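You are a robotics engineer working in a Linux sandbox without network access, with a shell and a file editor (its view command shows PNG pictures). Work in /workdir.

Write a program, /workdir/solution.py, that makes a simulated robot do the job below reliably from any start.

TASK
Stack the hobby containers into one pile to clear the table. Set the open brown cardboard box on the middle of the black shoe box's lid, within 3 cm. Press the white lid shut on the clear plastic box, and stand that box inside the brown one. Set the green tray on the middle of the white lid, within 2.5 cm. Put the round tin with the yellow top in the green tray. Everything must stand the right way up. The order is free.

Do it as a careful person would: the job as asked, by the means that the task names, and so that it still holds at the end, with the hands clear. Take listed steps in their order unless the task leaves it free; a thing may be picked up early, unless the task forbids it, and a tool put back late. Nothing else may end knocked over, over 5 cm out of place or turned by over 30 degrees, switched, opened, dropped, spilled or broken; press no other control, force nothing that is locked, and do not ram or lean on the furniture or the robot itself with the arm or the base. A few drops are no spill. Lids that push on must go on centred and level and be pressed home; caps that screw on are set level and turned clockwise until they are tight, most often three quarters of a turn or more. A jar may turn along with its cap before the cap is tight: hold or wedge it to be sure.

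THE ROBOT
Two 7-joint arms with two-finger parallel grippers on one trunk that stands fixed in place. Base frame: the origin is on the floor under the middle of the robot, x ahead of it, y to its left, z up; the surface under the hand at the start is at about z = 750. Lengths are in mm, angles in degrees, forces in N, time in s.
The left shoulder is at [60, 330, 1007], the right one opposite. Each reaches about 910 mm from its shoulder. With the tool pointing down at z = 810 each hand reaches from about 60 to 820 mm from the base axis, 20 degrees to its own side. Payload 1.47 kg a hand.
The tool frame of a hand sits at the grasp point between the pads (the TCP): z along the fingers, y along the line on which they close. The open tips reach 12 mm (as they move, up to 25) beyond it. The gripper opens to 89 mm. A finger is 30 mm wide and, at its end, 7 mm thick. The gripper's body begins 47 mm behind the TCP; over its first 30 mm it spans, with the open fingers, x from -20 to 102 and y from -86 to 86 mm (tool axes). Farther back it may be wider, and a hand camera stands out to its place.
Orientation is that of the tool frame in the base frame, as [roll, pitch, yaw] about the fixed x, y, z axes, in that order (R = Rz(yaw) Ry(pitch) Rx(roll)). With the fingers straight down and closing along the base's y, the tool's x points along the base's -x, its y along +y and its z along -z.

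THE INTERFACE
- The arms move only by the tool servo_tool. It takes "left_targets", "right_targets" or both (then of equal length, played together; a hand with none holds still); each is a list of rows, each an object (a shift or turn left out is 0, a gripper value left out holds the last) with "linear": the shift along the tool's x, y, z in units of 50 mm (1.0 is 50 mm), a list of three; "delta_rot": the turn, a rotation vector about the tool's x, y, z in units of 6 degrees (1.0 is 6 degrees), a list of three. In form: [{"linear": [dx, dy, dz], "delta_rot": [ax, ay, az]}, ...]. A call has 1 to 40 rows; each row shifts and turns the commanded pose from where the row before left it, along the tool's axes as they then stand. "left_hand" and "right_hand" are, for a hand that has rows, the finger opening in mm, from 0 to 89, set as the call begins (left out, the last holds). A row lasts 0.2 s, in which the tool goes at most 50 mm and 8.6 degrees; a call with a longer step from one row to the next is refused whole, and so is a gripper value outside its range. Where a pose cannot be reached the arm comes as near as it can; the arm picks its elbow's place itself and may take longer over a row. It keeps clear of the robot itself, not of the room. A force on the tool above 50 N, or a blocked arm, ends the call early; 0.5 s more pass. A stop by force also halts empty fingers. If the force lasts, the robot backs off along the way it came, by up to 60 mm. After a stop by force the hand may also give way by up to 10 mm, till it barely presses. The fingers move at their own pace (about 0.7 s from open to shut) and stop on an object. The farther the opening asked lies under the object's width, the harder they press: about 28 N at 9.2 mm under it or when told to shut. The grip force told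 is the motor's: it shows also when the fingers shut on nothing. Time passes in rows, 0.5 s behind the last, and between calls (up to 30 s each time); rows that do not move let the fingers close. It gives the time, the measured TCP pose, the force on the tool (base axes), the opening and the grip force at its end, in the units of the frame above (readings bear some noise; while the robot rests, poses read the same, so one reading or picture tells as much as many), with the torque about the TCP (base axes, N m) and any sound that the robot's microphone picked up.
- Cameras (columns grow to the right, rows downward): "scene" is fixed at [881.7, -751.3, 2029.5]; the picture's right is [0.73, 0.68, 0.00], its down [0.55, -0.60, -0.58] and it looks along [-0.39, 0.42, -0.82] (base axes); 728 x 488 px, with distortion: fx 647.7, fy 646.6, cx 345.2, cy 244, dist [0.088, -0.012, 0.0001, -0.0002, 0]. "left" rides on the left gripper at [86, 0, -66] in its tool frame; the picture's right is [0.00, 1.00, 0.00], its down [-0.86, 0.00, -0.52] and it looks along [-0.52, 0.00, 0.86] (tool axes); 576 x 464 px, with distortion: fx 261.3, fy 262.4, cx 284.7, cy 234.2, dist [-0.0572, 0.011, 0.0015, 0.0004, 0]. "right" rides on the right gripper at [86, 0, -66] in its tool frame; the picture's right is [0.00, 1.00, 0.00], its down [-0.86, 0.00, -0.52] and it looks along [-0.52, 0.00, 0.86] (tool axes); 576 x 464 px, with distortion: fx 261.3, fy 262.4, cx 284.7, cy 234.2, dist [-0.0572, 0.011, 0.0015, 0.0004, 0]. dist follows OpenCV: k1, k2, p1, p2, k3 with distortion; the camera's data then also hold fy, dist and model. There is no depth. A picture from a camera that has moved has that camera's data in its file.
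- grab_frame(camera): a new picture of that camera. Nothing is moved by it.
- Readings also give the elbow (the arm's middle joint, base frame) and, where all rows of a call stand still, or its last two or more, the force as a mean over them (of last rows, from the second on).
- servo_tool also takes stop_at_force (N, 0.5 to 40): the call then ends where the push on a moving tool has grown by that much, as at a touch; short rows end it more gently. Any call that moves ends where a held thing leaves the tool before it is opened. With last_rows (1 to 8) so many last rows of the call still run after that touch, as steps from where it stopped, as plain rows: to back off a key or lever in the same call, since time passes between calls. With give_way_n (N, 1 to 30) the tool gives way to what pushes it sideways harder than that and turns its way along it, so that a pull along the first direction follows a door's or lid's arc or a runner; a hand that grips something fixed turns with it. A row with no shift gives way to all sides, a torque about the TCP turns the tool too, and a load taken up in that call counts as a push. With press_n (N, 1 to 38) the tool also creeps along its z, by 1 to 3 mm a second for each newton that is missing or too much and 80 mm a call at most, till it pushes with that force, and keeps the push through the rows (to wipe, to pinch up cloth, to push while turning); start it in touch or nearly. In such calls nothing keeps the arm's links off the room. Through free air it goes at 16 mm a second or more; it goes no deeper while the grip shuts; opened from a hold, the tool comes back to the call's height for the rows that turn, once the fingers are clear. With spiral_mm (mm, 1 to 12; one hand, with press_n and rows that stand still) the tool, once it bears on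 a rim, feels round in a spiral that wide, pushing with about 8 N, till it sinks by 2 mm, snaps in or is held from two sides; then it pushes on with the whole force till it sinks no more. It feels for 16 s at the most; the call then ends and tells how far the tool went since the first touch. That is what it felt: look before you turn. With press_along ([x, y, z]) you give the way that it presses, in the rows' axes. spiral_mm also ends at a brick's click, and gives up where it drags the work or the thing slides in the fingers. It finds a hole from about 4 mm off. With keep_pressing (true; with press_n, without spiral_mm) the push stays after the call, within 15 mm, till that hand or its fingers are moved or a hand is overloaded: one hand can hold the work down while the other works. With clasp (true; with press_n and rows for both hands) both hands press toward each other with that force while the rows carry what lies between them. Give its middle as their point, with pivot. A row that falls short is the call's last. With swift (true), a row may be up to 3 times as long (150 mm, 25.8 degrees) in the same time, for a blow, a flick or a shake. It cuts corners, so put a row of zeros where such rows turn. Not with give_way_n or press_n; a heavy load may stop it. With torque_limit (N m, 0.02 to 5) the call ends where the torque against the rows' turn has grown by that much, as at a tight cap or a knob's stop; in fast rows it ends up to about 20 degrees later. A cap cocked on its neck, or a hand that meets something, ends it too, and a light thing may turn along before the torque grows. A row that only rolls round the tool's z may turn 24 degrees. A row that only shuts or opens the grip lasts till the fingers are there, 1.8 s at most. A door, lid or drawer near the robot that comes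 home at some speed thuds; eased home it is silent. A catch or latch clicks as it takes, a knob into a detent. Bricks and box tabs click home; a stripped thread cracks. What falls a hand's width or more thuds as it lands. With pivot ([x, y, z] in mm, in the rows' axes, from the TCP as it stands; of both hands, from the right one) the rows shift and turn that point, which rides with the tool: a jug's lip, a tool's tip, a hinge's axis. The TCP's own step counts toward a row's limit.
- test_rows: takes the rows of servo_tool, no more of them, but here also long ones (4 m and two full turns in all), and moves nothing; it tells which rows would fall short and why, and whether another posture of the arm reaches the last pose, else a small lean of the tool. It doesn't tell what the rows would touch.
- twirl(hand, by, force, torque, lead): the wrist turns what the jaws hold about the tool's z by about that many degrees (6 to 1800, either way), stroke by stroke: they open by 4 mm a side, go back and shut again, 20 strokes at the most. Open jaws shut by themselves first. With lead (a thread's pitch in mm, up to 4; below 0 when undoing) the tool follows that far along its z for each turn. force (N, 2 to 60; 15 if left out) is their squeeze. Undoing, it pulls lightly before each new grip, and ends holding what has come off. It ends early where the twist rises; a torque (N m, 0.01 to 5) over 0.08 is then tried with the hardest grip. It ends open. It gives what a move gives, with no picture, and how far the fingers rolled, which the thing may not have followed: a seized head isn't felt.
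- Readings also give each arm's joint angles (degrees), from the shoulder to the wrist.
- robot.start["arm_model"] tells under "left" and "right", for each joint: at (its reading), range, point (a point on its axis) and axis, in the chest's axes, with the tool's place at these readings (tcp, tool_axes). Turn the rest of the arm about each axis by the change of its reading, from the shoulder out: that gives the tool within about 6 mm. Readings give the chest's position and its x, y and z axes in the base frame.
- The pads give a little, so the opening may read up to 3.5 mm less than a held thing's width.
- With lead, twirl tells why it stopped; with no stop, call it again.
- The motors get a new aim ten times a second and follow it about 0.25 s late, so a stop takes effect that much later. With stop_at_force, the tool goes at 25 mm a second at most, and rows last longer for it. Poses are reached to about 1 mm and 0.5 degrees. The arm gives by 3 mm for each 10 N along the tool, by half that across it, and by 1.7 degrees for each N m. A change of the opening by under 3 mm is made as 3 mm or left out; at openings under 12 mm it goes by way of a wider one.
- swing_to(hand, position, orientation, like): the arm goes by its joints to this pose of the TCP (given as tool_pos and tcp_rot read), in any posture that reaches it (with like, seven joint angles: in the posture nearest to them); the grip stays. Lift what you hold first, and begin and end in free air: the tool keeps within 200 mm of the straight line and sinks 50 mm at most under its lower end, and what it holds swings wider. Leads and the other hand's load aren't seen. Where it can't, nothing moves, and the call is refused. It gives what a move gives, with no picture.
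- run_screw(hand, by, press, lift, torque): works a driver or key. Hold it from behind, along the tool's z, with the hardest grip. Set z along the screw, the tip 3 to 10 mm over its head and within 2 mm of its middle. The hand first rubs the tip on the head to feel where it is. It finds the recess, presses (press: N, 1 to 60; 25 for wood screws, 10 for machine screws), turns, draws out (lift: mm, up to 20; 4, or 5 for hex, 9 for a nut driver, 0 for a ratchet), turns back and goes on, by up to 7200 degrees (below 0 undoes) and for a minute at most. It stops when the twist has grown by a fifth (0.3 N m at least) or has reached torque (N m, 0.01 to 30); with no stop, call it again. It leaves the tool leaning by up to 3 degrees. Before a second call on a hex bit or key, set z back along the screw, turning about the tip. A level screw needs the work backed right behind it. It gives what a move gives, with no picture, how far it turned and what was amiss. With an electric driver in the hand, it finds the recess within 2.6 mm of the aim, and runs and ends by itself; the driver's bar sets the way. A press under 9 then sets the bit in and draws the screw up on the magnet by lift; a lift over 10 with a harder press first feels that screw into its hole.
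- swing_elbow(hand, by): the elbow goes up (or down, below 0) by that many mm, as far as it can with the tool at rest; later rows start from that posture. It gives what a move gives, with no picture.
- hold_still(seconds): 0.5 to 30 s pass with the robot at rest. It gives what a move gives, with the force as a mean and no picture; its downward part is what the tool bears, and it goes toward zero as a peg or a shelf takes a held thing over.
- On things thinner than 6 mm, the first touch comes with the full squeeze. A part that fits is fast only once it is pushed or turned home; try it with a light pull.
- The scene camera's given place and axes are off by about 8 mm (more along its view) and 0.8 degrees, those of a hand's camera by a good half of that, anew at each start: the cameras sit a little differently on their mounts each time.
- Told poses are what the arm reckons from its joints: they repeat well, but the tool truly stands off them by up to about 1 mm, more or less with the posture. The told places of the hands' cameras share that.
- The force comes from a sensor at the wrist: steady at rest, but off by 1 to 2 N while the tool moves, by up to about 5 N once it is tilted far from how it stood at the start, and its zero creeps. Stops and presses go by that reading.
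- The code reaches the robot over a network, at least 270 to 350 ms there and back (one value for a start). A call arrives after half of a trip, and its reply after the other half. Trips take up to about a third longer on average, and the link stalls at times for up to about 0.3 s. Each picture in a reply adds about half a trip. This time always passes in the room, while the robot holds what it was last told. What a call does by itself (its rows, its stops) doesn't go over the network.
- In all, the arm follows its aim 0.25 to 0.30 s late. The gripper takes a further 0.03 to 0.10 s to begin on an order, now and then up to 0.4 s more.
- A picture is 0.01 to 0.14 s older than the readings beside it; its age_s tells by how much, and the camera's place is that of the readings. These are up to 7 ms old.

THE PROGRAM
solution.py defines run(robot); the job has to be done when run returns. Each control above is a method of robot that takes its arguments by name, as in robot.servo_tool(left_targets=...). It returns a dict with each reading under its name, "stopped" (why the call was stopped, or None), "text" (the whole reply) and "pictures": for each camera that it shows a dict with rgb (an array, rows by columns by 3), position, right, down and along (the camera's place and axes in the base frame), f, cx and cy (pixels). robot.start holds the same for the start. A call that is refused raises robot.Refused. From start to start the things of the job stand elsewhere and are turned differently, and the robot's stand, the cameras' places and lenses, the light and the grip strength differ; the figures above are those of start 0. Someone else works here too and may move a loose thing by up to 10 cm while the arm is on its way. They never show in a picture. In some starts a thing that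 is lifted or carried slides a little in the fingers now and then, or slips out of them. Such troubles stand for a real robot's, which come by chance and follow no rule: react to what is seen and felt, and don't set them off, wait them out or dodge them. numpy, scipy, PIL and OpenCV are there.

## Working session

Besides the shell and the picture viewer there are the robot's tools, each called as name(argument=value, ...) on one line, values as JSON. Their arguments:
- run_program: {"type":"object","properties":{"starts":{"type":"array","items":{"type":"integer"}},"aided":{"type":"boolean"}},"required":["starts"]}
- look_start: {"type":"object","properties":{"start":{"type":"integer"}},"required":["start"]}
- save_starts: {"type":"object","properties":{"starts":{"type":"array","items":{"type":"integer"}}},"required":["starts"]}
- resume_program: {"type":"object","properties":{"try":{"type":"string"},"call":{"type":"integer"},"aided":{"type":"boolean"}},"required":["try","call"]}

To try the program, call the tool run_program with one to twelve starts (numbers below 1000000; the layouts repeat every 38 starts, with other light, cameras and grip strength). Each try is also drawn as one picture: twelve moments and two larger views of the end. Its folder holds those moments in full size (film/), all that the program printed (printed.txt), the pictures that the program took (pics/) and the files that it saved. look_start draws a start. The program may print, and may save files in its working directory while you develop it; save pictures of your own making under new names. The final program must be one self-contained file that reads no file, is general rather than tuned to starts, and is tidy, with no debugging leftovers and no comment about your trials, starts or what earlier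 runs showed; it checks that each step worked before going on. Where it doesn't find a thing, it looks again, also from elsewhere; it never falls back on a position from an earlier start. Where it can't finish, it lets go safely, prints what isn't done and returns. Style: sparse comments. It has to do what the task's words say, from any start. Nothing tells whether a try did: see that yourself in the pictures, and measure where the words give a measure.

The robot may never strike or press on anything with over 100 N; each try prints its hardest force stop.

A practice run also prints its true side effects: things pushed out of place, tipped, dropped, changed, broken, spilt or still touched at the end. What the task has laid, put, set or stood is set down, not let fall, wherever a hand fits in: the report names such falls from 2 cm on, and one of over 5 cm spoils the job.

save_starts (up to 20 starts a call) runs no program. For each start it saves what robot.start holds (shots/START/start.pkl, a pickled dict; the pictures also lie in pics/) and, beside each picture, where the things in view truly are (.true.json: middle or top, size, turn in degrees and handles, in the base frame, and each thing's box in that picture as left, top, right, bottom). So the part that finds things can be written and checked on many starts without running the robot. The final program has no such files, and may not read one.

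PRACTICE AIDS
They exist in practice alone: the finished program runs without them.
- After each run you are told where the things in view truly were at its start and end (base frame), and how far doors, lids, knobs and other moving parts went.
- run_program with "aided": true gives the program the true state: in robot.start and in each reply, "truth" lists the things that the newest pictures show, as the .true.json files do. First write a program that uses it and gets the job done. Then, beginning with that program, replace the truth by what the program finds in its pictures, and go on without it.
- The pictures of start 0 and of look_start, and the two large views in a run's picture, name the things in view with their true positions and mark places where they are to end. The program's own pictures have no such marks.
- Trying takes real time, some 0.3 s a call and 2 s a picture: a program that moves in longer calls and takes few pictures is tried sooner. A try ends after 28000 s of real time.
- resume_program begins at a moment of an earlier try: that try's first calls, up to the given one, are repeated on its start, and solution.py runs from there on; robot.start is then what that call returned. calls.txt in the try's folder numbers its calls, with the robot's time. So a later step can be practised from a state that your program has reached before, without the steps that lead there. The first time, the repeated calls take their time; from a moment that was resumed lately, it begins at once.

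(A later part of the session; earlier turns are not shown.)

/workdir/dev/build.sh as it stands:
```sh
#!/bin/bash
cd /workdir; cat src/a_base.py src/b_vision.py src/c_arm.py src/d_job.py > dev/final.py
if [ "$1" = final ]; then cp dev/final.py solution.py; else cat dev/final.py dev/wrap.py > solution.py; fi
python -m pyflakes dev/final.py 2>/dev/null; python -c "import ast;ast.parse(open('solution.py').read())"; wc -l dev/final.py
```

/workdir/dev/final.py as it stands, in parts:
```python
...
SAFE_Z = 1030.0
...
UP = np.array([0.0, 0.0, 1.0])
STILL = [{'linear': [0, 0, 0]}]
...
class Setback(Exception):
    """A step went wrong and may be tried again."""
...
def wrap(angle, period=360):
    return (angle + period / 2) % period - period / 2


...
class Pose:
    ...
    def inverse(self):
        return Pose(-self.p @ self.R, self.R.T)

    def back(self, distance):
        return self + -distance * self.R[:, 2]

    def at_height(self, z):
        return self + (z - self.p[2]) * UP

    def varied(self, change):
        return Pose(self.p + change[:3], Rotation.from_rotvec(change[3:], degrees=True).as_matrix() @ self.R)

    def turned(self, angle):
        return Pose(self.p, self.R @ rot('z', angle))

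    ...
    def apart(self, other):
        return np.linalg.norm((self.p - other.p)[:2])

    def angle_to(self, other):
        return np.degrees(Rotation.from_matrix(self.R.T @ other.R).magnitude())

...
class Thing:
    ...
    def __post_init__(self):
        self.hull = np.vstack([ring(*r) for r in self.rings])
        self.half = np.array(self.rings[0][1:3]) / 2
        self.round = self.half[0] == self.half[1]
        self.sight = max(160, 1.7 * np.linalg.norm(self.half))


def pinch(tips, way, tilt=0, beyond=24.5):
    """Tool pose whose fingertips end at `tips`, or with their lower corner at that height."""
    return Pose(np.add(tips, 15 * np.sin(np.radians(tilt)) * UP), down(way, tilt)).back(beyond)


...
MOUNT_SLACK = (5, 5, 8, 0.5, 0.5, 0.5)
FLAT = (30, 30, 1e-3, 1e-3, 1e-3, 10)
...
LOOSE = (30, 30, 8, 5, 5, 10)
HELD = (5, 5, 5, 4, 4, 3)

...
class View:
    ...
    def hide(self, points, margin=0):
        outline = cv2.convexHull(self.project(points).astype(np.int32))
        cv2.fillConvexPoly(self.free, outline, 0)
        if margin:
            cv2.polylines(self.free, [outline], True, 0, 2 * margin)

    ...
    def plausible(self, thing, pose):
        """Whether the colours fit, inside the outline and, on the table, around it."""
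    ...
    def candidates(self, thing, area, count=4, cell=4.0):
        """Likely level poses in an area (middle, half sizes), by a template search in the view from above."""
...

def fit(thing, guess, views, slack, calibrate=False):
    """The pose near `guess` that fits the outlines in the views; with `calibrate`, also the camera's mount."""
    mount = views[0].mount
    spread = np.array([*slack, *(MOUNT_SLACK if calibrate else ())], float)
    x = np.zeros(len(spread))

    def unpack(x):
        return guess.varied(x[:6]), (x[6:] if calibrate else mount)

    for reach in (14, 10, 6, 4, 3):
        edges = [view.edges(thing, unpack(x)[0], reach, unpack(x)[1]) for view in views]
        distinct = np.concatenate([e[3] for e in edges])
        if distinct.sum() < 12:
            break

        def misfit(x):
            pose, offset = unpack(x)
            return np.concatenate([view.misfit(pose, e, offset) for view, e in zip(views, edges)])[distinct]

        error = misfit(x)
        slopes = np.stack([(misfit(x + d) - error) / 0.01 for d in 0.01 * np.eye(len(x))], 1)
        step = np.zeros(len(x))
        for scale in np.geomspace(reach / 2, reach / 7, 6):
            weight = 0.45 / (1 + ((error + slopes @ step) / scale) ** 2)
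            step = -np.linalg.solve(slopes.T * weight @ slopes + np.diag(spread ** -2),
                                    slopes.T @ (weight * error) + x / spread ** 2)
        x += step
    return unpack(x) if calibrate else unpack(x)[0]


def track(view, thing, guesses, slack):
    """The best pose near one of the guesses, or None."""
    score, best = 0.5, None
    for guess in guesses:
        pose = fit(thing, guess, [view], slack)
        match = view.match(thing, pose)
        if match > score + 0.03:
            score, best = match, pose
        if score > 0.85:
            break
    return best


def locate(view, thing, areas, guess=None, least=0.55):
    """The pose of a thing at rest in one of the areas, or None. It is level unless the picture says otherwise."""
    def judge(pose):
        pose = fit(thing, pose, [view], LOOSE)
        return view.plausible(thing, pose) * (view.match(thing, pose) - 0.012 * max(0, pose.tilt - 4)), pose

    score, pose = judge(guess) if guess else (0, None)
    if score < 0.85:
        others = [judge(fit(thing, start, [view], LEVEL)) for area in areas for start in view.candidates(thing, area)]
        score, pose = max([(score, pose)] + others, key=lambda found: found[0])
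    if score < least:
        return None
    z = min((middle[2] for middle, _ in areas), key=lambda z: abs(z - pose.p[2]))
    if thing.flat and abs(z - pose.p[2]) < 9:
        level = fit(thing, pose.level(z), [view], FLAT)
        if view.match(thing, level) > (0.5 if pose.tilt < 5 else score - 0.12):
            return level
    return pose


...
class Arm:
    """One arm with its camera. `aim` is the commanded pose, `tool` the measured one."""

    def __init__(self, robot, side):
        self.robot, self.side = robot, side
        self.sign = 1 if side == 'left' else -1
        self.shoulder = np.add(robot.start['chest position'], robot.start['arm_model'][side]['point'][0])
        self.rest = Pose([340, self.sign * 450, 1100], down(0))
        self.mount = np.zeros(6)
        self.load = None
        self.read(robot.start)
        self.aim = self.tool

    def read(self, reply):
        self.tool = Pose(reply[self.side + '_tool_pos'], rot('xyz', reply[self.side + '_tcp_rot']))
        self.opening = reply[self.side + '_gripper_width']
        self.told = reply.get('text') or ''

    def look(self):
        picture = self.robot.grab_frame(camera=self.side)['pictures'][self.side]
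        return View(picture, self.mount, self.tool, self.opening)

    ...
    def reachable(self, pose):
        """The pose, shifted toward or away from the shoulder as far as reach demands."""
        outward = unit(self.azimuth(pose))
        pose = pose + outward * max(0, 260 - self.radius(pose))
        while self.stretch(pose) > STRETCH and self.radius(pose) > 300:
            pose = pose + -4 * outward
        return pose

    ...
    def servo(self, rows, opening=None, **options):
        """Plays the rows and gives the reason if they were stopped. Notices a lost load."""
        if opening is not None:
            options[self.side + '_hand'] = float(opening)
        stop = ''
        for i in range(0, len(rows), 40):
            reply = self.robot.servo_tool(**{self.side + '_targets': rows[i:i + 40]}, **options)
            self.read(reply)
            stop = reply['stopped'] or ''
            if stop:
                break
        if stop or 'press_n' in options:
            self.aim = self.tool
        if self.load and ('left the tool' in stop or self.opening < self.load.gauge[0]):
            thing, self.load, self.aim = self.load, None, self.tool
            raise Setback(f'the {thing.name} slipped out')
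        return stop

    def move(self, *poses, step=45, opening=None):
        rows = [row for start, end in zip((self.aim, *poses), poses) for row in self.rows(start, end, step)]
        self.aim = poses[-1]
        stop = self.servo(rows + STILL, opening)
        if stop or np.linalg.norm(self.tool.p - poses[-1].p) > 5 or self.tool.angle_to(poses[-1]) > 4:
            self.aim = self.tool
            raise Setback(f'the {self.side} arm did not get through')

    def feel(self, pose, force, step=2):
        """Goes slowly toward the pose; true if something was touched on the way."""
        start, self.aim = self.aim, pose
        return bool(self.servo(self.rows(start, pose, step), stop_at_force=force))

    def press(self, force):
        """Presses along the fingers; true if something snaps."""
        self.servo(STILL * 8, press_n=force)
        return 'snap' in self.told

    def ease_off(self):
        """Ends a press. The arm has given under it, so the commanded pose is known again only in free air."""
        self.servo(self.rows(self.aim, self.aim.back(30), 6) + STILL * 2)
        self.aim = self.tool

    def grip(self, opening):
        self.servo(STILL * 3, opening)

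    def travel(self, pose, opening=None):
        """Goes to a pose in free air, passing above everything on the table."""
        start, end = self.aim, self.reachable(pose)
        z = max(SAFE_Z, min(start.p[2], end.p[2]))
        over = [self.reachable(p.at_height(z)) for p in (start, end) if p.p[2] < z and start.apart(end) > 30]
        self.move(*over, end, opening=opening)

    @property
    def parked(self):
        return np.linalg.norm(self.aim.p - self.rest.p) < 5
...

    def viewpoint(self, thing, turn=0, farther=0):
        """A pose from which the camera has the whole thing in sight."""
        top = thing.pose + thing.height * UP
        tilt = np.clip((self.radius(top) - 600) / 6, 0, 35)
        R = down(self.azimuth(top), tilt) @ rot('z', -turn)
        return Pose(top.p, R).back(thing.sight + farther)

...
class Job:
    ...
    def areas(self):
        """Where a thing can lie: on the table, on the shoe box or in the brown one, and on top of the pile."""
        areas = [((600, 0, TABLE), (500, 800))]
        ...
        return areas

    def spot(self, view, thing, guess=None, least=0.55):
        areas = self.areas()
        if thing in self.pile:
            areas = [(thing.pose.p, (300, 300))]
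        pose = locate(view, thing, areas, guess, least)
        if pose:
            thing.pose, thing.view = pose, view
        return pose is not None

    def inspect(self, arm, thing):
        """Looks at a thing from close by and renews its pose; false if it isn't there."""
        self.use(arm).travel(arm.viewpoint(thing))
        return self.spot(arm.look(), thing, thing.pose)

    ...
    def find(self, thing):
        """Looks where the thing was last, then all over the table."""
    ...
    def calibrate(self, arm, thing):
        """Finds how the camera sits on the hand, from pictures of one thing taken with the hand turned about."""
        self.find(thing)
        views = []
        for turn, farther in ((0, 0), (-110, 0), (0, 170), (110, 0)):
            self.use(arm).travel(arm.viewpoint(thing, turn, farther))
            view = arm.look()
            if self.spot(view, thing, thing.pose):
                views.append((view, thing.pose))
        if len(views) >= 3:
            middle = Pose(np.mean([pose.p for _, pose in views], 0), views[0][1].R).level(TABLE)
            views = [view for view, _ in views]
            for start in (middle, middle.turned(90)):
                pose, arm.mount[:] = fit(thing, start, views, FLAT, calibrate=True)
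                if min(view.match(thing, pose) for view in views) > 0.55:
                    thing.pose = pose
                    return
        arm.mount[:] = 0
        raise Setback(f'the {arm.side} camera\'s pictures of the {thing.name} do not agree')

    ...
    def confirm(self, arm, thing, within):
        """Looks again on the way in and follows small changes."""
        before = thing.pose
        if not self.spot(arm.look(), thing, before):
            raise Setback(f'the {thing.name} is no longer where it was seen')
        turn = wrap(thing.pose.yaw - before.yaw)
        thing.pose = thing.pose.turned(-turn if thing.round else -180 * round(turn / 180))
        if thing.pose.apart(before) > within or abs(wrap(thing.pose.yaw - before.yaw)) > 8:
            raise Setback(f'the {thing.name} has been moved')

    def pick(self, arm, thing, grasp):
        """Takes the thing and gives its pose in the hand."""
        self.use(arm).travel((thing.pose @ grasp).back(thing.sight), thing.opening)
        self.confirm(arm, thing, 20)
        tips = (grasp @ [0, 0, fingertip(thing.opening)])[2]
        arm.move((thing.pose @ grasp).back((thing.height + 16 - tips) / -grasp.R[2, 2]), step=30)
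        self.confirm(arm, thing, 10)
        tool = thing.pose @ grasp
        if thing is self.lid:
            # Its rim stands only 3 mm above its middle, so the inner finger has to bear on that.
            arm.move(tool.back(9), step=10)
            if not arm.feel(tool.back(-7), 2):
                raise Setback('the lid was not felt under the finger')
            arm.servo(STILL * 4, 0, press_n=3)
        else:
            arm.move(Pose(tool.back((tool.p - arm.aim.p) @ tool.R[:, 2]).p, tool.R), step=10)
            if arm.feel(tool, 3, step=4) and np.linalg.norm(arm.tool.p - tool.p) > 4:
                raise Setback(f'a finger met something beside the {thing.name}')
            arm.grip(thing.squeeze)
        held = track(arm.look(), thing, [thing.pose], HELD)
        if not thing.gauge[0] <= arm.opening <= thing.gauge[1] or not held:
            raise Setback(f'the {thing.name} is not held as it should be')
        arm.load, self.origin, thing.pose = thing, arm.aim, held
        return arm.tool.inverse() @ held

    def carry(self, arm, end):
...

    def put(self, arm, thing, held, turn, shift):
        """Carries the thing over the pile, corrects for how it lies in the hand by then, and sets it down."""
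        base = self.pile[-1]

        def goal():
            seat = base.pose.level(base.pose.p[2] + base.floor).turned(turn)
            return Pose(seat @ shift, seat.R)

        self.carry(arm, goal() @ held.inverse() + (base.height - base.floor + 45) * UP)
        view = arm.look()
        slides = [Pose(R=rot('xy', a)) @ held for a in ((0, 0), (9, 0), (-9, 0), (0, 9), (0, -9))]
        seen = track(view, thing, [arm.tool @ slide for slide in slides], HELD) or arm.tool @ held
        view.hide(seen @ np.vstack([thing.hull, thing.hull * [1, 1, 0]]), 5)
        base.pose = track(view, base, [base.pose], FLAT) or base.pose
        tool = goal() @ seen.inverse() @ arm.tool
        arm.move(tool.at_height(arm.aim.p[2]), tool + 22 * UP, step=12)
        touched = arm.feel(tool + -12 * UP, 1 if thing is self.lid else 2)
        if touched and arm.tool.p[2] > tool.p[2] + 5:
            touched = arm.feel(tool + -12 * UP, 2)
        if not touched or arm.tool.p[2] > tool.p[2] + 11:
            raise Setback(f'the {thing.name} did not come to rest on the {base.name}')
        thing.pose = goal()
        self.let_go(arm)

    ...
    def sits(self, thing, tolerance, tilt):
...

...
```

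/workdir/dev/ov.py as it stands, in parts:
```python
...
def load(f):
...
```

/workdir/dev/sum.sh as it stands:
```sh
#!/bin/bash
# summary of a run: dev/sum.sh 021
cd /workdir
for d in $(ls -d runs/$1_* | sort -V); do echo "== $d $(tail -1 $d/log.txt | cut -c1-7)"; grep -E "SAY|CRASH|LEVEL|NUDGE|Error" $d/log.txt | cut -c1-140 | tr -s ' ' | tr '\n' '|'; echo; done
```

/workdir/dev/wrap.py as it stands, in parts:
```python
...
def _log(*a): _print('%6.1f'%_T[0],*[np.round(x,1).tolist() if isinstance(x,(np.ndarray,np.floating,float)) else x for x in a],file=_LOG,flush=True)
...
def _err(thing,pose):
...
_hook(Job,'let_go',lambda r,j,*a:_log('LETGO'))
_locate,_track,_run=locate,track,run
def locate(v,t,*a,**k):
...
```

View /workdir/dev/m.png

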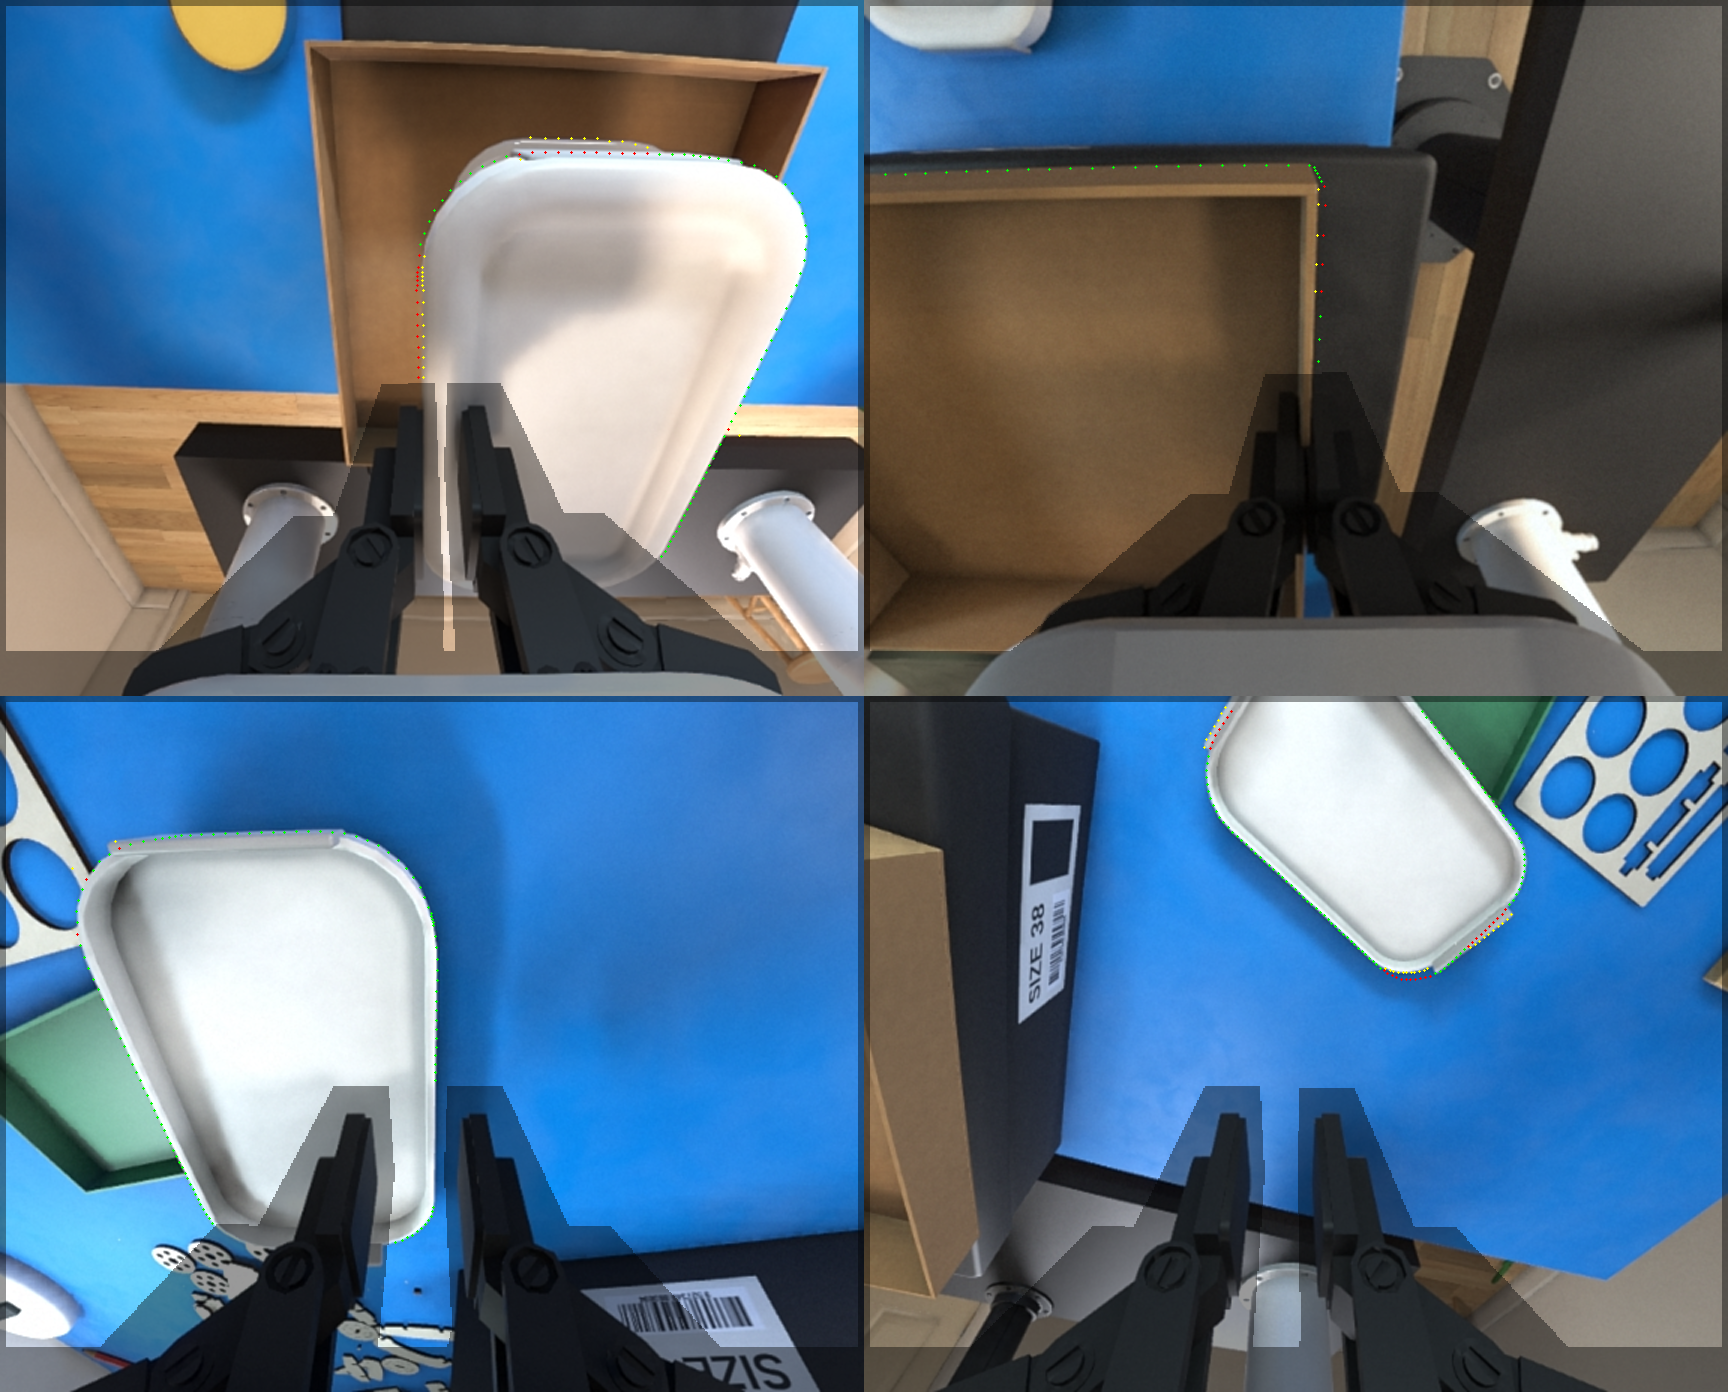

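```bash
cd /workdir && python - <<'E'
def sub(f,a,b,n=1):
    s=open(f).read(); assert s.count(a)==n,(f,a,s.count(a)); open(f,'w').write(s.replace(a,b))
def between(f,a,b,new):
    s=open(f).read(); i=s.index(a); j=s.index(b,i) if b else len(s); open(f,'w').write(s[:i]+new+s[j:])
A,B,C,D=('src/%s.py'%n for n in ('a_base','b_vision','c_arm','d_job'))
sub(A,'''        self.sight = max(160, 1.7 * np.linalg.norm(self.half))
''','''        self.sight = max(160, 1.7 * np.linalg.norm(self.half))

    def renew(self, pose, view):
        """Takes the new pose, in that of its like-looking turns which is nearest to the old one."""
        turn = wrap(pose.yaw - self.pose.yaw) if self.pose else 0
        self.pose, self.view = pose.turned(-turn if self.round else -180 * round(turn / 180)), view
''')
sub(B,"HELD = (5, 5, 5, 4, 4, 3)","GRASPED = (4, 3, 3, 2, 2, 1)\nSLID = (3, 0.5, 4, 3, 4, 0.5)")
between(B,"def fit(","    for reach in (14",'''def fit(thing, guess, views, slack, frame=None, start=0, calibrate=False):
    """The pose near `guess` that fits the outlines in the views; with `calibrate`, also the camera's mount.

    `slack` is the expected shift along, and turn about, the axes of `frame`.
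    """
    mount = views[0].mount
    frame = frame or Pose(guess.p)
    spread = np.array([*slack, *(MOUNT_SLACK if calibrate else ())], float)
    x = np.zeros(len(spread)) + start

    def unpack(x):
        return frame @ Pose().varied(x[:6]) @ frame.inverse() @ guess, (x[6:] if calibrate else mount)

''')
between(B,"def track(","def locate(",'''def track(view, thing, guess, tool, slack):
    """The pose of a held thing, or None. A large slide is believed only if it fits clearly better."""
    score, best = 0.35, None
    for start in (np.zeros(6), *(9 * s * np.eye(6)[axis] for axis, s in product((2, 3, 4), (1, -1)))):
        pose = fit(thing, guess, [view], slack, tool, start)
        match = view.match(thing, pose)
        if match > score + 0.15:
            score, best = match, pose
        if score > 0.7:
            break
    return best


def follow(view, thing):
    """The pose of a thing that stands level in the pile, or None."""
    pose = fit(thing, thing.pose, [view], FLAT)
    if view.match(thing, pose) > 0.5:
        return pose
    for start in view.candidates(thing, (thing.pose.p, (280, 280))):
        pose = fit(thing, start, [view], FLAT)
        if view.match(thing, pose) > 0.75 and view.plausible(thing, pose):
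            return pose
    return None


''')
s=open(C).read()
s=s.replace('"""One arm with its camera. `aim` is the commanded pose, `tool` the measured one."""','"""One arm with its camera."""')
s=s.replace("        self.aim = self.tool\n\n    def read","\n    def read")
open(C,'w').write(s)
between(C,"        if stop or 'press_n' in options:","    def viewpoint",'''        if self.load and ('left the tool' in stop or self.opening < self.load.gauge[0]):
            thing, self.load = self.load, None
            raise Setback(f'the {thing.name} slipped out')
        return stop

    def at(self, pose, within):
        return np.linalg.norm(self.tool.p - pose.p) < within and self.tool.angle_to(pose) < within / 2

    def move(self, *poses, step=45, opening=None):
        rows = [row for start, end in zip((self.tool, *poses), poses) for row in self.rows(start, end, step)]
        stop = self.servo(rows + STILL, opening)
        if not stop and not self.at(poses[-1], 3):
            stop = self.servo(self.rows(self.tool, poses[-1], 15) + STILL)
        if stop or not self.at(poses[-1], 6):
            raise Setback(f'the {self.side} arm did not get through')

    def feel(self, pose, force, step=2):
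        """Goes slowly toward the pose; true if something was touched on the way."""
        return bool(self.servo(self.rows(self.tool, pose, step), stop_at_force=force))

    def press(self, force):
        """Presses along the fingers; true if something snaps."""
        self.servo(STILL * 8, press_n=force)
        return 'snap' in self.told

    def ease_off(self):
        self.servo(self.rows(self.tool, self.tool.back(30), 6) + STILL)

    def grip(self, opening):
        self.servo(STILL * 3, opening)

    def travel(self, pose, opening=None):
        """Goes to a pose in free air, passing above everything on the table."""
        start, end = self.tool, self.reachable(pose)
        z = max(SAFE_Z, min(start.p[2], end.p[2]))
        over = [self.reachable(p.at_height(z)) for p in (start, end) if p.p[2] < z and start.apart(end) > 30]
        self.move(*over, end, opening=opening)

    @property
    def parked(self):
        return self.at(self.rest, 8)

    def park(self):
        if not self.parked:
            self.travel(self.rest)

    def unfold(self):
        """Swings to the resting place in a posture from which the whole table can be worked."""
        try:
            self.read(self.robot.swing_to(hand=self.side, position=self.rest.p.tolist(), orientation=[180, 0, 0],
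                                          like=[0, -20, 0, 110, 0, 90, 0]))
        except self.robot.Refused:
            return False
        return self.parked

''')
s=open(D).read().replace('arm.aim','arm.tool'); open(D,'w').write(s)
between(D,"    def spot(","    def inspect(",'''    def spot(self, view, thing, guess=None, least=0.55):
        pose = follow(view, thing) if thing in self.pile else locate(view, thing, self.areas(), guess, least)
        if pose:
            thing.renew(pose, view)
        return pose is not None

    def spot_base(self, view, thing):
        """Renews the pose of the pile's top from what shows of it beside the thing."""
        view.hide(thing.pose @ np.vstack([thing.hull, thing.hull * [1, 1, 0]]), 5)
        return self.spot(view, self.pile[-1])

''')
sub(D,'''        turn = wrap(thing.pose.yaw - before.yaw)
        thing.pose = thing.pose.turned(-turn if thing.round else -180 * round(turn / 180))
''','')
sub(D,"track(arm.look(), thing, [thing.pose], HELD)","track(arm.look(), thing, thing.pose, arm.tool, GRASPED)")
between(D,"        self.carry(arm, goal() @","        arm.move(tool.at_height",'''        hover = goal() @ held.inverse() + (base.height - base.floor + 45) * UP
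        if thing is self.lid:
            # Held off to the side, the lid leaves the clear box in sight.
            hover = hover + hover.R[:, 1] * np.sign(held.p[1]) * 85 + 10 * UP
        self.carry(arm, arm.reachable(hover))
        view = arm.look()
        thing.pose = track(view, thing, arm.tool @ held, arm.tool, SLID) or arm.tool @ held
        self.spot_base(view, thing)
        tool = goal() @ thing.pose.inverse() @ arm.tool
''')
sub(D,'''        self.find(thing)
        if not self.sits(thing, tolerance, tilt):''','''        self.find(thing)
        if thing is not self.lid:
            self.spot_base(thing.view, thing)
        if not self.sits(thing, tolerance, tilt):''')
W='dev/wrap.py'
sub(W,"_locate,_track,_run=locate,track,run","""_locate,_track,_run,_follow=locate,track,run,follow
def follow(v,t,*a,**k):
    p=_follow(v,t,*a,**k); _log('FOLLOW',v.n,v.why,t.name,'%.2f'%(v.match(t,p) if p else 0),_err(t,p)); return p""")
E
dev/build.sh; grep -n "aim" dev/final.py
```

```text
933 dev/final.py
826:        # The lid fits too closely to be aimed home. It is laid on overhanging the near side and the end
```

run_program(starts=[2,4,5,6,7,8,9,10,11,12], aided=true)

```text
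start 2: the program ran to its end; ended at 608 s after 312 calls; force stops 0; side effects: wax tin tipped; wax tin was dropped, not set down; picture: runs/022_start2/film.png
truly, at the start (base frame, mm): kit box middle [410.0, 462.0, 768.0], turned -9.0 degrees; box lid middle [440.0, 100.0, 852.0], turned 0.0 degrees; lidded parts box middle [475.0, -411.0, 780.0], turned 120.0 degrees; kit box top [410.0, 462.0, 751.0], turned -9.0 degrees; parts tray middle [744.0, -150.0, 758.0], turned 0.0 degrees; lid middle [510.0, -130.0, 763.0], turned -90.0 degrees; tin of beeswax middle [588.0, 288.0, 762.0], turned -167.0 degrees; parts tray top [744.0, -150.0, 751.0], turned 0.0 degrees; shoe box middle [440.0, 100.0, 808.0], turned 0.0 degrees; front bumper middle [643.0, 77.0, 751.0], turned -12.0 degrees; rear bumper middle [667.0, 110.0, 751.0], turned -49.0 degrees; side panel middle [735.0, 190.0, 807.0], turned 18.0 degrees; hub disc middle [686.0, 133.0, 751.0], turned -25.0 degrees; axle bar middle [683.0, 30.0, 751.0], turned -80.0 degrees; hub disc middle [694.0, 72.0, 751.0], turned -132.0 degrees; dashboard middle [716.0, 141.0, 751.0], turned -109.0 degrees
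truly, at the end (base frame, mm): kit box middle [441.0, 104.0, 888.0], turned -90.0 degrees; box lid middle [440.0, 100.0, 852.0], turned 0.0 degrees; lidded parts box middle [439.0, 94.0, 902.0], turned 179.0 degrees; kit box top [441.0, 104.0, 871.0], turned -90.0 degrees; parts tray middle [440.0, 94.0, 948.0], turned -1.0 degrees; lid middle [439.0, 94.0, 931.0], turned -1.0 degrees; tin of beeswax middle [509.0, 178.0, 903.0], turned 119.0 degrees; parts tray top [440.0, 94.0, 941.0], turned -1.0 degrees
Trying again: the white lid slipped out.
Trying again: the green tray slipped out.
Trying again: the round tin slipped out.
Trying again: the round tin slipped out.
Trying again: the round tin slipped out.
Trying again: a finger met something beside the round tin.
Stopped: the round tin is not to be seen standing upright. Not done: put the tin in the tray.

start 4: the program ran to its end; ended at 295 s after 149 calls; force stops 0; side effects: none; picture: runs/022_start4/film.png
truly, at the start (base frame, mm): kit box middle [376.0, 388.0, 768.0], turned -138.0 degrees; box lid middle [440.0, 50.0, 852.0], turned 0.0 degrees; lidded parts box middle [408.0, -450.0, 780.0], turned 145.0 degrees; kit box top [376.0, 388.0, 751.0], turned -138.0 degrees; parts tray middle [869.0, -149.0, 758.0], turned 0.0 degrees; lid middle [510.0, -180.0, 763.0], turned -90.0 degrees; tin of beeswax middle [610.0, 250.0, 762.0], turned -90.0 degrees; parts tray top [869.0, -149.0, 751.0], turned 0.0 degrees; shoe box middle [440.0, 50.0, 808.0], turned 0.0 degrees; plywood sheet middle [725.0, -335.0, 751.0], turned -8.0 degrees; front bumper middle [643.0, 27.0, 751.0], turned -12.0 degrees; side panel middle [735.0, 140.0, 807.0], turned 18.0 degrees; rear bumper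 middle [667.0, 60.0, 751.0], turned -49.0 degrees; hub disc middle [686.0, 83.0, 751.0], turned -25.0 degrees; hub disc middle [766.0, -305.0, 751.0], turned -8.0 degrees; windscreen frame middle [735.0, 168.0, 789.0], turned 108.0 degrees
truly, at the end (base frame, mm): kit box middle [440.0, 50.0, 887.0], turned -180.0 degrees; box lid middle [440.0, 50.0, 851.0], turned 0.0 degrees; lidded parts box middle [439.0, 58.0, 902.0], turned 180.0 degrees; parts tray middle [438.0, 58.0, 947.0], turned 0.0 degrees; lid middle [439.0, 58.0, 931.0], turned 0.0 degrees; tin of beeswax middle [438.0, 56.0, 953.0], turned 136.0 degrees; parts tray top [438.0, 58.0, 940.0], turned 0.0 degrees
The pile is complete.

start 5: the program ran to its end; ended at 314 s after 157 calls; force stops 0; side effects: none; picture: runs/022_start5/film.png
truly, at the start (base frame, mm): kit box middle [363.0, 331.0, 768.0], turned -100.0 degrees; box lid middle [440.0, 50.0, 852.0], turned 0.0 degrees; lidded parts box middle [339.0, -341.0, 780.0], turned -36.0 degrees; kit box top [363.0, 331.0, 751.0], turned -100.0 degrees; parts tray middle [779.0, -184.0, 758.0], turned 0.0 degrees; lid middle [510.0, -180.0, 763.0], turned -90.0 degrees; tin of beeswax middle [568.0, 290.0, 762.0], turned 51.0 degrees; parts tray top [779.0, -184.0, 751.0], turned 0.0 degrees; shoe box middle [440.0, 50.0, 808.0], turned 0.0 degrees; plywood sheet middle [725.0, -335.0, 751.0], turned -8.0 degrees; hub disc middle [766.0, -305.0, 751.0], turned -8.0 degrees; display base middle [655.0, -555.0, 756.0], turned -90.0 degrees; front bumper middle [643.0, 27.0, 751.0], turned -12.0 degrees; spoked wheel middle [704.0, -82.0, 751.0], turned 6.0 degrees; rear bumper middle [667.0, 60.0, 751.0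], turned -49.0 degrees
truly, at the end (base frame, mm): kit box middle [441.0, 51.0, 888.0], turned -180.0 degrees; box lid middle [440.0, 50.0, 852.0], turned 0.0 degrees; lidded parts box middle [449.0, 51.0, 902.0], turned 2.0 degrees; parts tray middle [449.0, 51.0, 948.0], turned 2.0 degrees; lid middle [449.0, 51.0, 931.0], turned 2.0 degrees; tin of beeswax middle [449.0, 50.0, 954.0], turned -37.0 degrees; parts tray top [449.0, 51.0, 941.0], turned 2.0 degrees
Trying again: the brown box is no longer where it was seen.
The pile is complete.

start 6: the program ran to its end; ended at 302 s after 148 calls; force stops 0; side effects: none; picture: runs/022_start6/film.png
truly, at the start (base frame, mm): kit box middle [351.0, 257.0, 768.0], turned 25.0 degrees; box lid middle [390.0, 0.0, 852.0], turned 0.0 degrees; lidded parts box middle [423.0, -504.0, 780.0], turned -26.0 degrees; kit box top [351.0, 257.0, 751.0], turned 25.0 degrees; parts tray middle [648.0, -220.0, 758.0], turned 0.0 degrees; lid middle [460.0, -230.0, 763.0], turned -90.0 degrees; tin of beeswax middle [548.0, 169.0, 762.0], turned 1.0 degrees; parts tray top [648.0, -220.0, 751.0], turned 0.0 degrees; shoe box middle [390.0, 0.0, 808.0], turned 0.0 degrees; front bumper middle [593.0, -23.0, 751.0], turned -12.0 degrees; side panel middle [685.0, 90.0, 807.0], turned 18.0 degrees; rear bumper middle [617.0, 10.0, 751.0], turned -49.0 degrees; hub disc middle [636.0, 33.0, 751.0], turned -25.0 degrees; hub disc middle [644.0, -28.0, 751.0], turned -132.0 degrees; axle bar middle [633.0, -70.0, 751.0], turned -80.0 degrees; windscreen frame middle [685.0, 118.0, 789.0], turned 108.0 degrees
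truly, at the end (base frame, mm): kit box middle [392.0, 0.0, 888.0], turned 90.0 degrees; box lid middle [390.0, 0.0, 852.0], turned 0.0 degrees; lidded parts box middle [382.0, 1.0, 902.0], turned -1.0 degrees; parts tray middle [382.0, 0.0, 948.0], turned -1.0 degrees; lid middle [382.0, 1.0, 931.0], turned 179.0 degrees; tin of beeswax middle [382.0, -1.0, 954.0], turned -135.0 degrees; parts tray top [382.0, 0.0, 941.0], turned -1.0 degrees
The pile is complete.

start 7: the program ran to its end; ended at 331 s after 167 calls; force stops 0; side effects: none; picture: runs/022_start7/film.png
truly, at the start (base frame, mm): kit box middle [361.0, 337.0, 768.0], turned -40.0 degrees; box lid middle [390.0, 0.0, 852.0], turned 0.0 degrees; lidded parts box middle [292.0, -388.0, 780.0], turned 70.0 degrees; kit box top [361.0, 337.0, 751.0], turned -40.0 degrees; parts tray middle [745.0, -255.0, 758.0], turned 0.0 degrees; lid middle [460.0, -230.0, 763.0], turned -90.0 degrees; tin of beeswax middle [560.0, 200.0, 762.0], turned -90.0 degrees; parts tray top [745.0, -255.0, 751.0], turned 0.0 degrees; shoe box middle [390.0, 0.0, 808.0], turned 0.0 degrees; rear bumper middle [617.0, 10.0, 751.0], turned -49.0 degrees; side panel middle [685.0, 90.0, 807.0], turned 18.0 degrees; hub disc middle [636.0, 33.0, 751.0], turned -25.0 degrees; spoked wheel middle [654.0, -132.0, 751.0], turned 6.0 degrees; hub disc middle [644.0, -28.0, 751.0], turned -132.0 degrees; windscreen frame middle [685.0, 118.0, 789.0], turned 108.0 degrees; axle bar middle [633.0, -70.0, 751.0], turned -80.0 degrees
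truly, at the end (base frame, mm): kit box middle [391.0, 1.0, 887.0], turned 0.0 degrees; box lid middle [390.0, 0.0, 851.0], turned 0.0 degrees; lidded parts box middle [399.0, 9.0, 902.0], turned 0.0 degrees; parts tray middle [399.0, 9.0, 947.0], turned 1.0 degrees; lid middle [399.0, 9.0, 931.0], turned 0.0 degrees; tin of beeswax middle [399.0, 8.0, 953.0], turned 178.0 degrees; parts tray top [399.0, 9.0, 940.0], turned 1.0 degrees
Trying again: the round tin has been moved.
The pile is complete.

start 8: the program ran to its end; ended at 302 s after 150 calls; force stops 0; side effects: none; picture: runs/022_start8/film.png
truly, at the start (base frame, mm): kit box middle [396.0, 361.0, 768.0], turned -154.0 degrees; box lid middle [440.0, 100.0, 852.0], turned 0.0 degrees; lidded parts box middle [425.0, -491.0, 780.0], turned -18.0 degrees; kit box top [396.0, 361.0, 751.0], turned -154.0 degrees; parts tray middle [537.0, -292.0, 758.0], turned 0.0 degrees; lid middle [510.0, -130.0, 763.0], turned -90.0 degrees; tin of beeswax middle [593.0, 291.0, 762.0], turned 173.0 degrees; parts tray top [537.0, -292.0, 751.0], turned 0.0 degrees; shoe box middle [440.0, 100.0, 808.0], turned 0.0 degrees; front bumper middle [643.0, 77.0, 751.0], turned -12.0 degrees; rear bumper middle [667.0, 110.0, 751.0], turned -49.0 degrees; axle bar middle [683.0, 30.0, 751.0], turned -80.0 degrees; hub disc middle [694.0, 72.0, 751.0], turned -132.0 degrees; hub disc middle [686.0, 133.0, 751.0], turned -25.0 degrees
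truly, at the end (base frame, mm): kit box middle [441.0, 102.0, 888.0], turned -180.0 degrees; box lid middle [440.0, 100.0, 852.0], turned 0.0 degrees; lidded parts box middle [439.0, 112.0, 902.0], turned 0.0 degrees; parts tray middle [439.0, 112.0, 948.0], turned 1.0 degrees; lid middle [439.0, 112.0, 931.0], turned 0.0 degrees; tin of beeswax middle [439.0, 111.0, 954.0], turned 38.0 degrees; parts tray top [439.0, 112.0, 941.0], turned 1.0 degrees
The pile is complete.

start 9: the program ran to its end; ended at 308 s after 155 calls; force stops 0; side effects: none; picture: runs/022_start9/film.png
truly, at the start (base frame, mm): kit box middle [412.0, 373.0, 768.0], turned 143.0 degrees; box lid middle [440.0, 50.0, 852.0], turned 0.0 degrees; lidded parts box middle [393.0, -565.0, 780.0], turned -118.0 degrees; kit box top [412.0, 373.0, 751.0], turned 143.0 degrees; parts tray middle [534.0, -340.0, 758.0], turned 0.0 degrees; lid middle [510.0, -180.0, 763.0], turned -90.0 degrees; tin of beeswax middle [610.0, 250.0, 762.0], turned -90.0 degrees; parts tray top [534.0, -340.0, 751.0], turned 0.0 degrees; shoe box middle [440.0, 50.0, 808.0], turned 0.0 degrees; front bumper middle [643.0, 27.0, 751.0], turned -12.0 degrees; rear bumper middle [667.0, 60.0, 751.0], turned -49.0 degrees; axle bar middle [683.0, -20.0, 751.0], turned -80.0 degrees; hub disc middle [686.0, 83.0, 751.0], turned -25.0 degrees; hub disc middle [694.0, 22.0, 751.0], turned -132.0 degrees; side panel middle [735.0, 140.0, 807.0], turned 18.0 degrees; nose panel middle [712.0, -10.0, 751.0], turned -101.0 degrees
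truly, at the end (base frame, mm): kit box middle [442.0, 50.0, 887.0], turned 90.0 degrees; box lid middle [440.0, 50.0, 851.0], turned 0.0 degrees; lidded parts box middle [451.0, 59.0, 902.0], turned 1.0 degrees; parts tray middle [451.0, 59.0, 947.0], turned 1.0 degrees; lid middle [451.0, 59.0, 931.0], turned 1.0 degrees; tin of beeswax middle [452.0, 57.0, 953.0], turned 137.0 degrees; parts tray top [451.0, 59.0, 940.0], turned 1.0 degrees
The pile is complete.

start 10: the program ran to its end; ended at 393 s after 200 calls; force stops 0; side effects: none; picture: runs/022_start10/film.png
truly, at the start (base frame, mm): kit box middle [419.0, 485.0, 768.0], turned -150.0 degrees; box lid middle [490.0, 50.0, 852.0], turned 0.0 degrees; lidded parts box middle [387.0, -351.0, 780.0], turned 112.0 degrees; kit box top [419.0, 485.0, 751.0], turned -150.0 degrees; parts tray middle [712.0, -219.0, 758.0], turned 0.0 degrees; lid middle [560.0, -180.0, 763.0], turned -90.0 degrees; tin of beeswax middle [607.0, 227.0, 762.0], turned -149.0 degrees; parts tray top [712.0, -219.0, 751.0], turned 0.0 degrees; shoe box middle [490.0, 50.0, 808.0], turned 0.0 degrees
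truly, at the end (base frame, mm): kit box middle [489.0, 52.0, 887.0], turned -180.0 degrees; box lid middle [490.0, 50.0, 851.0], turned 0.0 degrees; lidded parts box middle [487.0, 61.0, 902.0], turned 180.0 degrees; parts tray middle [487.0, 61.0, 947.0], turned -1.0 degrees; lid middle [487.0, 61.0, 931.0], turned 0.0 degrees; tin of beeswax middle [487.0, 62.0, 953.0], turned 44.0 degrees; parts tray top [487.0, 61.0, 940.0], turned -1.0 degrees
Trying again: the brown box has been moved.
Trying again: the brown box did not come to rest on the black shoe box.
Trying again: the round tin slipped out.
The pile is complete.

start 11: the program ran to its end; ended at 389 s after 195 calls; force stops 0; side effects: none; picture: runs/022_start11/film.png
truly, at the start (base frame, mm): kit box middle [425.0, 290.0, 768.0], turned 80.0 degrees; box lid middle [440.0, 0.0, 852.0], turned 0.0 degrees; lidded parts box middle [477.0, -531.0, 780.0], turned 144.0 degrees; kit box top [425.0, 290.0, 751.0], turned 80.0 degrees; parts tray middle [782.0, -244.0, 758.0], turned 0.0 degrees; lid middle [510.0, -230.0, 763.0], turned -90.0 degrees; tin of beeswax middle [610.0, 200.0, 762.0], turned -90.0 degrees; parts tray top [782.0, -244.0, 751.0], turned 0.0 degrees; shoe box middle [440.0, 0.0, 808.0], turned 0.0 degrees; front bumper middle [643.0, -23.0, 751.0], turned -12.0 degrees; rear bumper middle [667.0, 10.0, 751.0], turned -49.0 degrees; hub disc middle [686.0, 33.0, 751.0], turned -25.0 degrees; side panel middle [735.0, 90.0, 807.0], turned 18.0 degrees; hub disc middle [694.0, -28.0, 751.0], turned -132.0 degrees; axle bar middle [683.0, -70.0, 751.0], turned -80.0 degrees; dashboard middle [716.0, 41.0, 751.0], turned -109.0 degrees
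truly, at the end (base frame, mm): kit box middle [440.0, 6.0, 887.0], turned -90.0 degrees; box lid middle [440.0, 0.0, 851.0], turned 0.0 degrees; lidded parts box middle [449.0, 15.0, 901.0], turned -180.0 degrees; parts tray middle [449.0, 15.0, 947.0], turned 1.0 degrees; lid middle [449.0, 15.0, 930.0], turned 0.0 degrees; tin of beeswax middle [449.0, 15.0, 953.0], turned 135.0 degrees; parts tray top [449.0, 15.0, 940.0], turned 1.0 degrees
Trying again: the brown box did not come to rest on the black shoe box.
Trying again: the white lid slipped out.
The pile is complete.

start 12: the program ran to its end; ended at 200 s after 103 calls; force stops 0; side effects: none; picture: runs/022_start12/film.png
truly, at the start (base frame, mm): kit box middle [311.0, 402.0, 768.0], turned -94.0 degrees; box lid middle [390.0, 50.0, 852.0], turned 0.0 degrees; lidded parts box middle [319.0, -560.0, 780.0], turned 75.0 degrees; kit box top [311.0, 402.0, 751.0], turned -94.0 degrees; parts tray middle [688.0, -218.0, 758.0], turned 0.0 degrees; lid middle [460.0, -180.0, 763.0], turned -90.0 degrees; tin of beeswax middle [541.0, 247.0, 762.0], turned -93.0 degrees; parts tray top [688.0, -218.0, 751.0], turned 0.0 degrees; shoe box middle [390.0, 50.0, 808.0], turned 0.0 degrees; front bumper middle [593.0, 27.0, 751.0], turned -12.0 degrees; rear bumper middle [617.0, 60.0, 751.0], turned -49.0 degrees; side panel middle [685.0, 140.0, 807.0], turned 18.0 degrees; hub disc middle [636.0, 83.0, 751.0], turned -25.0 degrees; hub disc middle [644.0, 22.0, 751.0], turned -132.0 degrees; axle bar middle [633.0, -20.0, 751.0], turned -80.0 degrees; dashboard middle [666.0, 91.0, 751.0], turned -109.0 degrees
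truly, at the end (base frame, mm): kit box middle [390.0, 50.0, 888.0], turned -90.0 degrees; box lid middle [390.0, 50.0, 852.0], turned 0.0 degrees; lidded parts box middle [319.0, -560.0, 780.0], turned 75.0 degrees; kit box top [390.0, 50.0, 872.0], turned -90.0 degrees; parts tray middle [688.0, -218.0, 758.0], turned 0.0 degrees; lid middle [460.0, -180.0, 763.0], turned -90.0 degrees; tin of beeswax middle [541.0, 247.0, 762.0], turned -93.0 degrees; parts tray top [688.0, -218.0, 751.0], turned 0.0 degrees; display base middle [605.0, -555.0, 756.0], turned -90.0 degrees
Trying again: the clear box is no longer where it was seen.
Trying again: the clear box is no longer where it was seen.
Trying again: the clear box is no longer where it was seen.
Trying again: the clear box is no longer where it was seen.
Trying again: the clear box is no longer where it was seen.
Trying again: the clear box is no longer where it was seen.
Stopped: the clear box is no longer where it was seen. Not done: stand the clear box in the brown one; press the white lid shut; set the green tray on the lid; put the tin in the tray.
```

```bash
cd /workdir && dev/sum.sh 022
```

```text
== runs/022_start2  607.5 
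 217.0 SAY Trying again: the white lid slipped out.| 284.3 NUDGE (1, 1)| 293.7 LEVEL 4.8| 304.5 LEVEL 3.5| 330.1 SAY Trying again: the green tray slipped out.| 393.6 SAY Trying again: the round tin slipped out.| 416.4 SAY Trying again: the round tin slipped out.| 443.1 SAY Trying again: the round tin slipped out.| 527.0 SAY Trying again: a finger met something beside the round tin.| 602.0 SAY Stopped: the round tin is not to be seen standing upright. Not done: put the tin in the tray.|
== runs/022_start4  294.5 
 188.7 NUDGE (1, -1)| 198.0 LEVEL 4.7| 209.0 LEVEL 2.8| 291.0 SAY The pile is complete.|
== runs/022_start5  313.8 
 74.6 SAY Trying again: the brown box is no longer where it was seen.| 208.5 NUDGE (0, -1)| 218.2 LEVEL 4.7| 229.2 LEVEL 3.7| 310.0 SAY The pile is complete.|
== runs/022_start6  301.4 
 195.0 NUDGE (0, -1)| 204.6 LEVEL 4.6| 213.5 LEVEL 3.4| 297.3 SAY The pile is complete.|
== runs/022_start7  330.5 
 192.0 NUDGE (0, -1)| 201.4 LEVEL 10.9| 212.5 NUDGE (1, -1)| 222.1 LEVEL 4.8| 233.3 LEVEL 2.7| 288.1 SAY Trying again: the round tin has been moved.| 326.7 SAY The pile is complete.|
== runs/022_start8  301.7 
 198.0 NUDGE (1, -1)| 207.2 LEVEL 5.1| 215.8 LEVEL 4.0| 298.3 SAY The pile is complete.|
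== runs/022_start9  308.3 
 191.1 NUDGE (1, -1)| 204.4 NUDGE (0, -1)| 213.7 LEVEL 4.8| 224.5 LEVEL 2.9| 304.7 SAY The pile is complete.|
== runs/022_start10  392.4 
 71.6 SAY Trying again: the brown box has been moved.| 106.8 SAY Trying again: the brown box did not come to rest on the black shoe box.| 264.9 NUDGE (1, -1)| 274.1 LEVEL 4.5| 285.1 LEVEL 2.5| 348.2 SAY Trying again: the round tin slipped out.| 388.9 SAY The pile is complete.|
== runs/022_start11  389.3 
 91.7 SAY Trying again: the brown box did not come to rest on the black shoe box.| 214.1 SAY Trying again: the white lid slipped out.| 269.3 NUDGE (1, -1)| 282.5 NUDGE (0, -1)| 292.2 LEVEL 4.3| 303.2 LEVEL 2.5| 385.7 SAY The pile is complete.|
== runs/022_start12  200.0 
 113.6 SAY Trying again: the clear box is no longer where it was seen.| 128.4 SAY Trying again: the clear box is no longer where it was seen.| 143.4 SAY Trying again: the clear box is no longer where it was seen.| 158.3 SAY Trying again: the clear box is no longer where it was seen.| 173.2 SAY Trying again: the clear box is no longer where it was seen.| 188.0 SAY Trying again: the clear box is no longer where it was seen.| 192.4 SAY Stopped: the clear box is no longer where it was seen. Not done: stand the clear box in the brown one; press the white lid shut; |
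```

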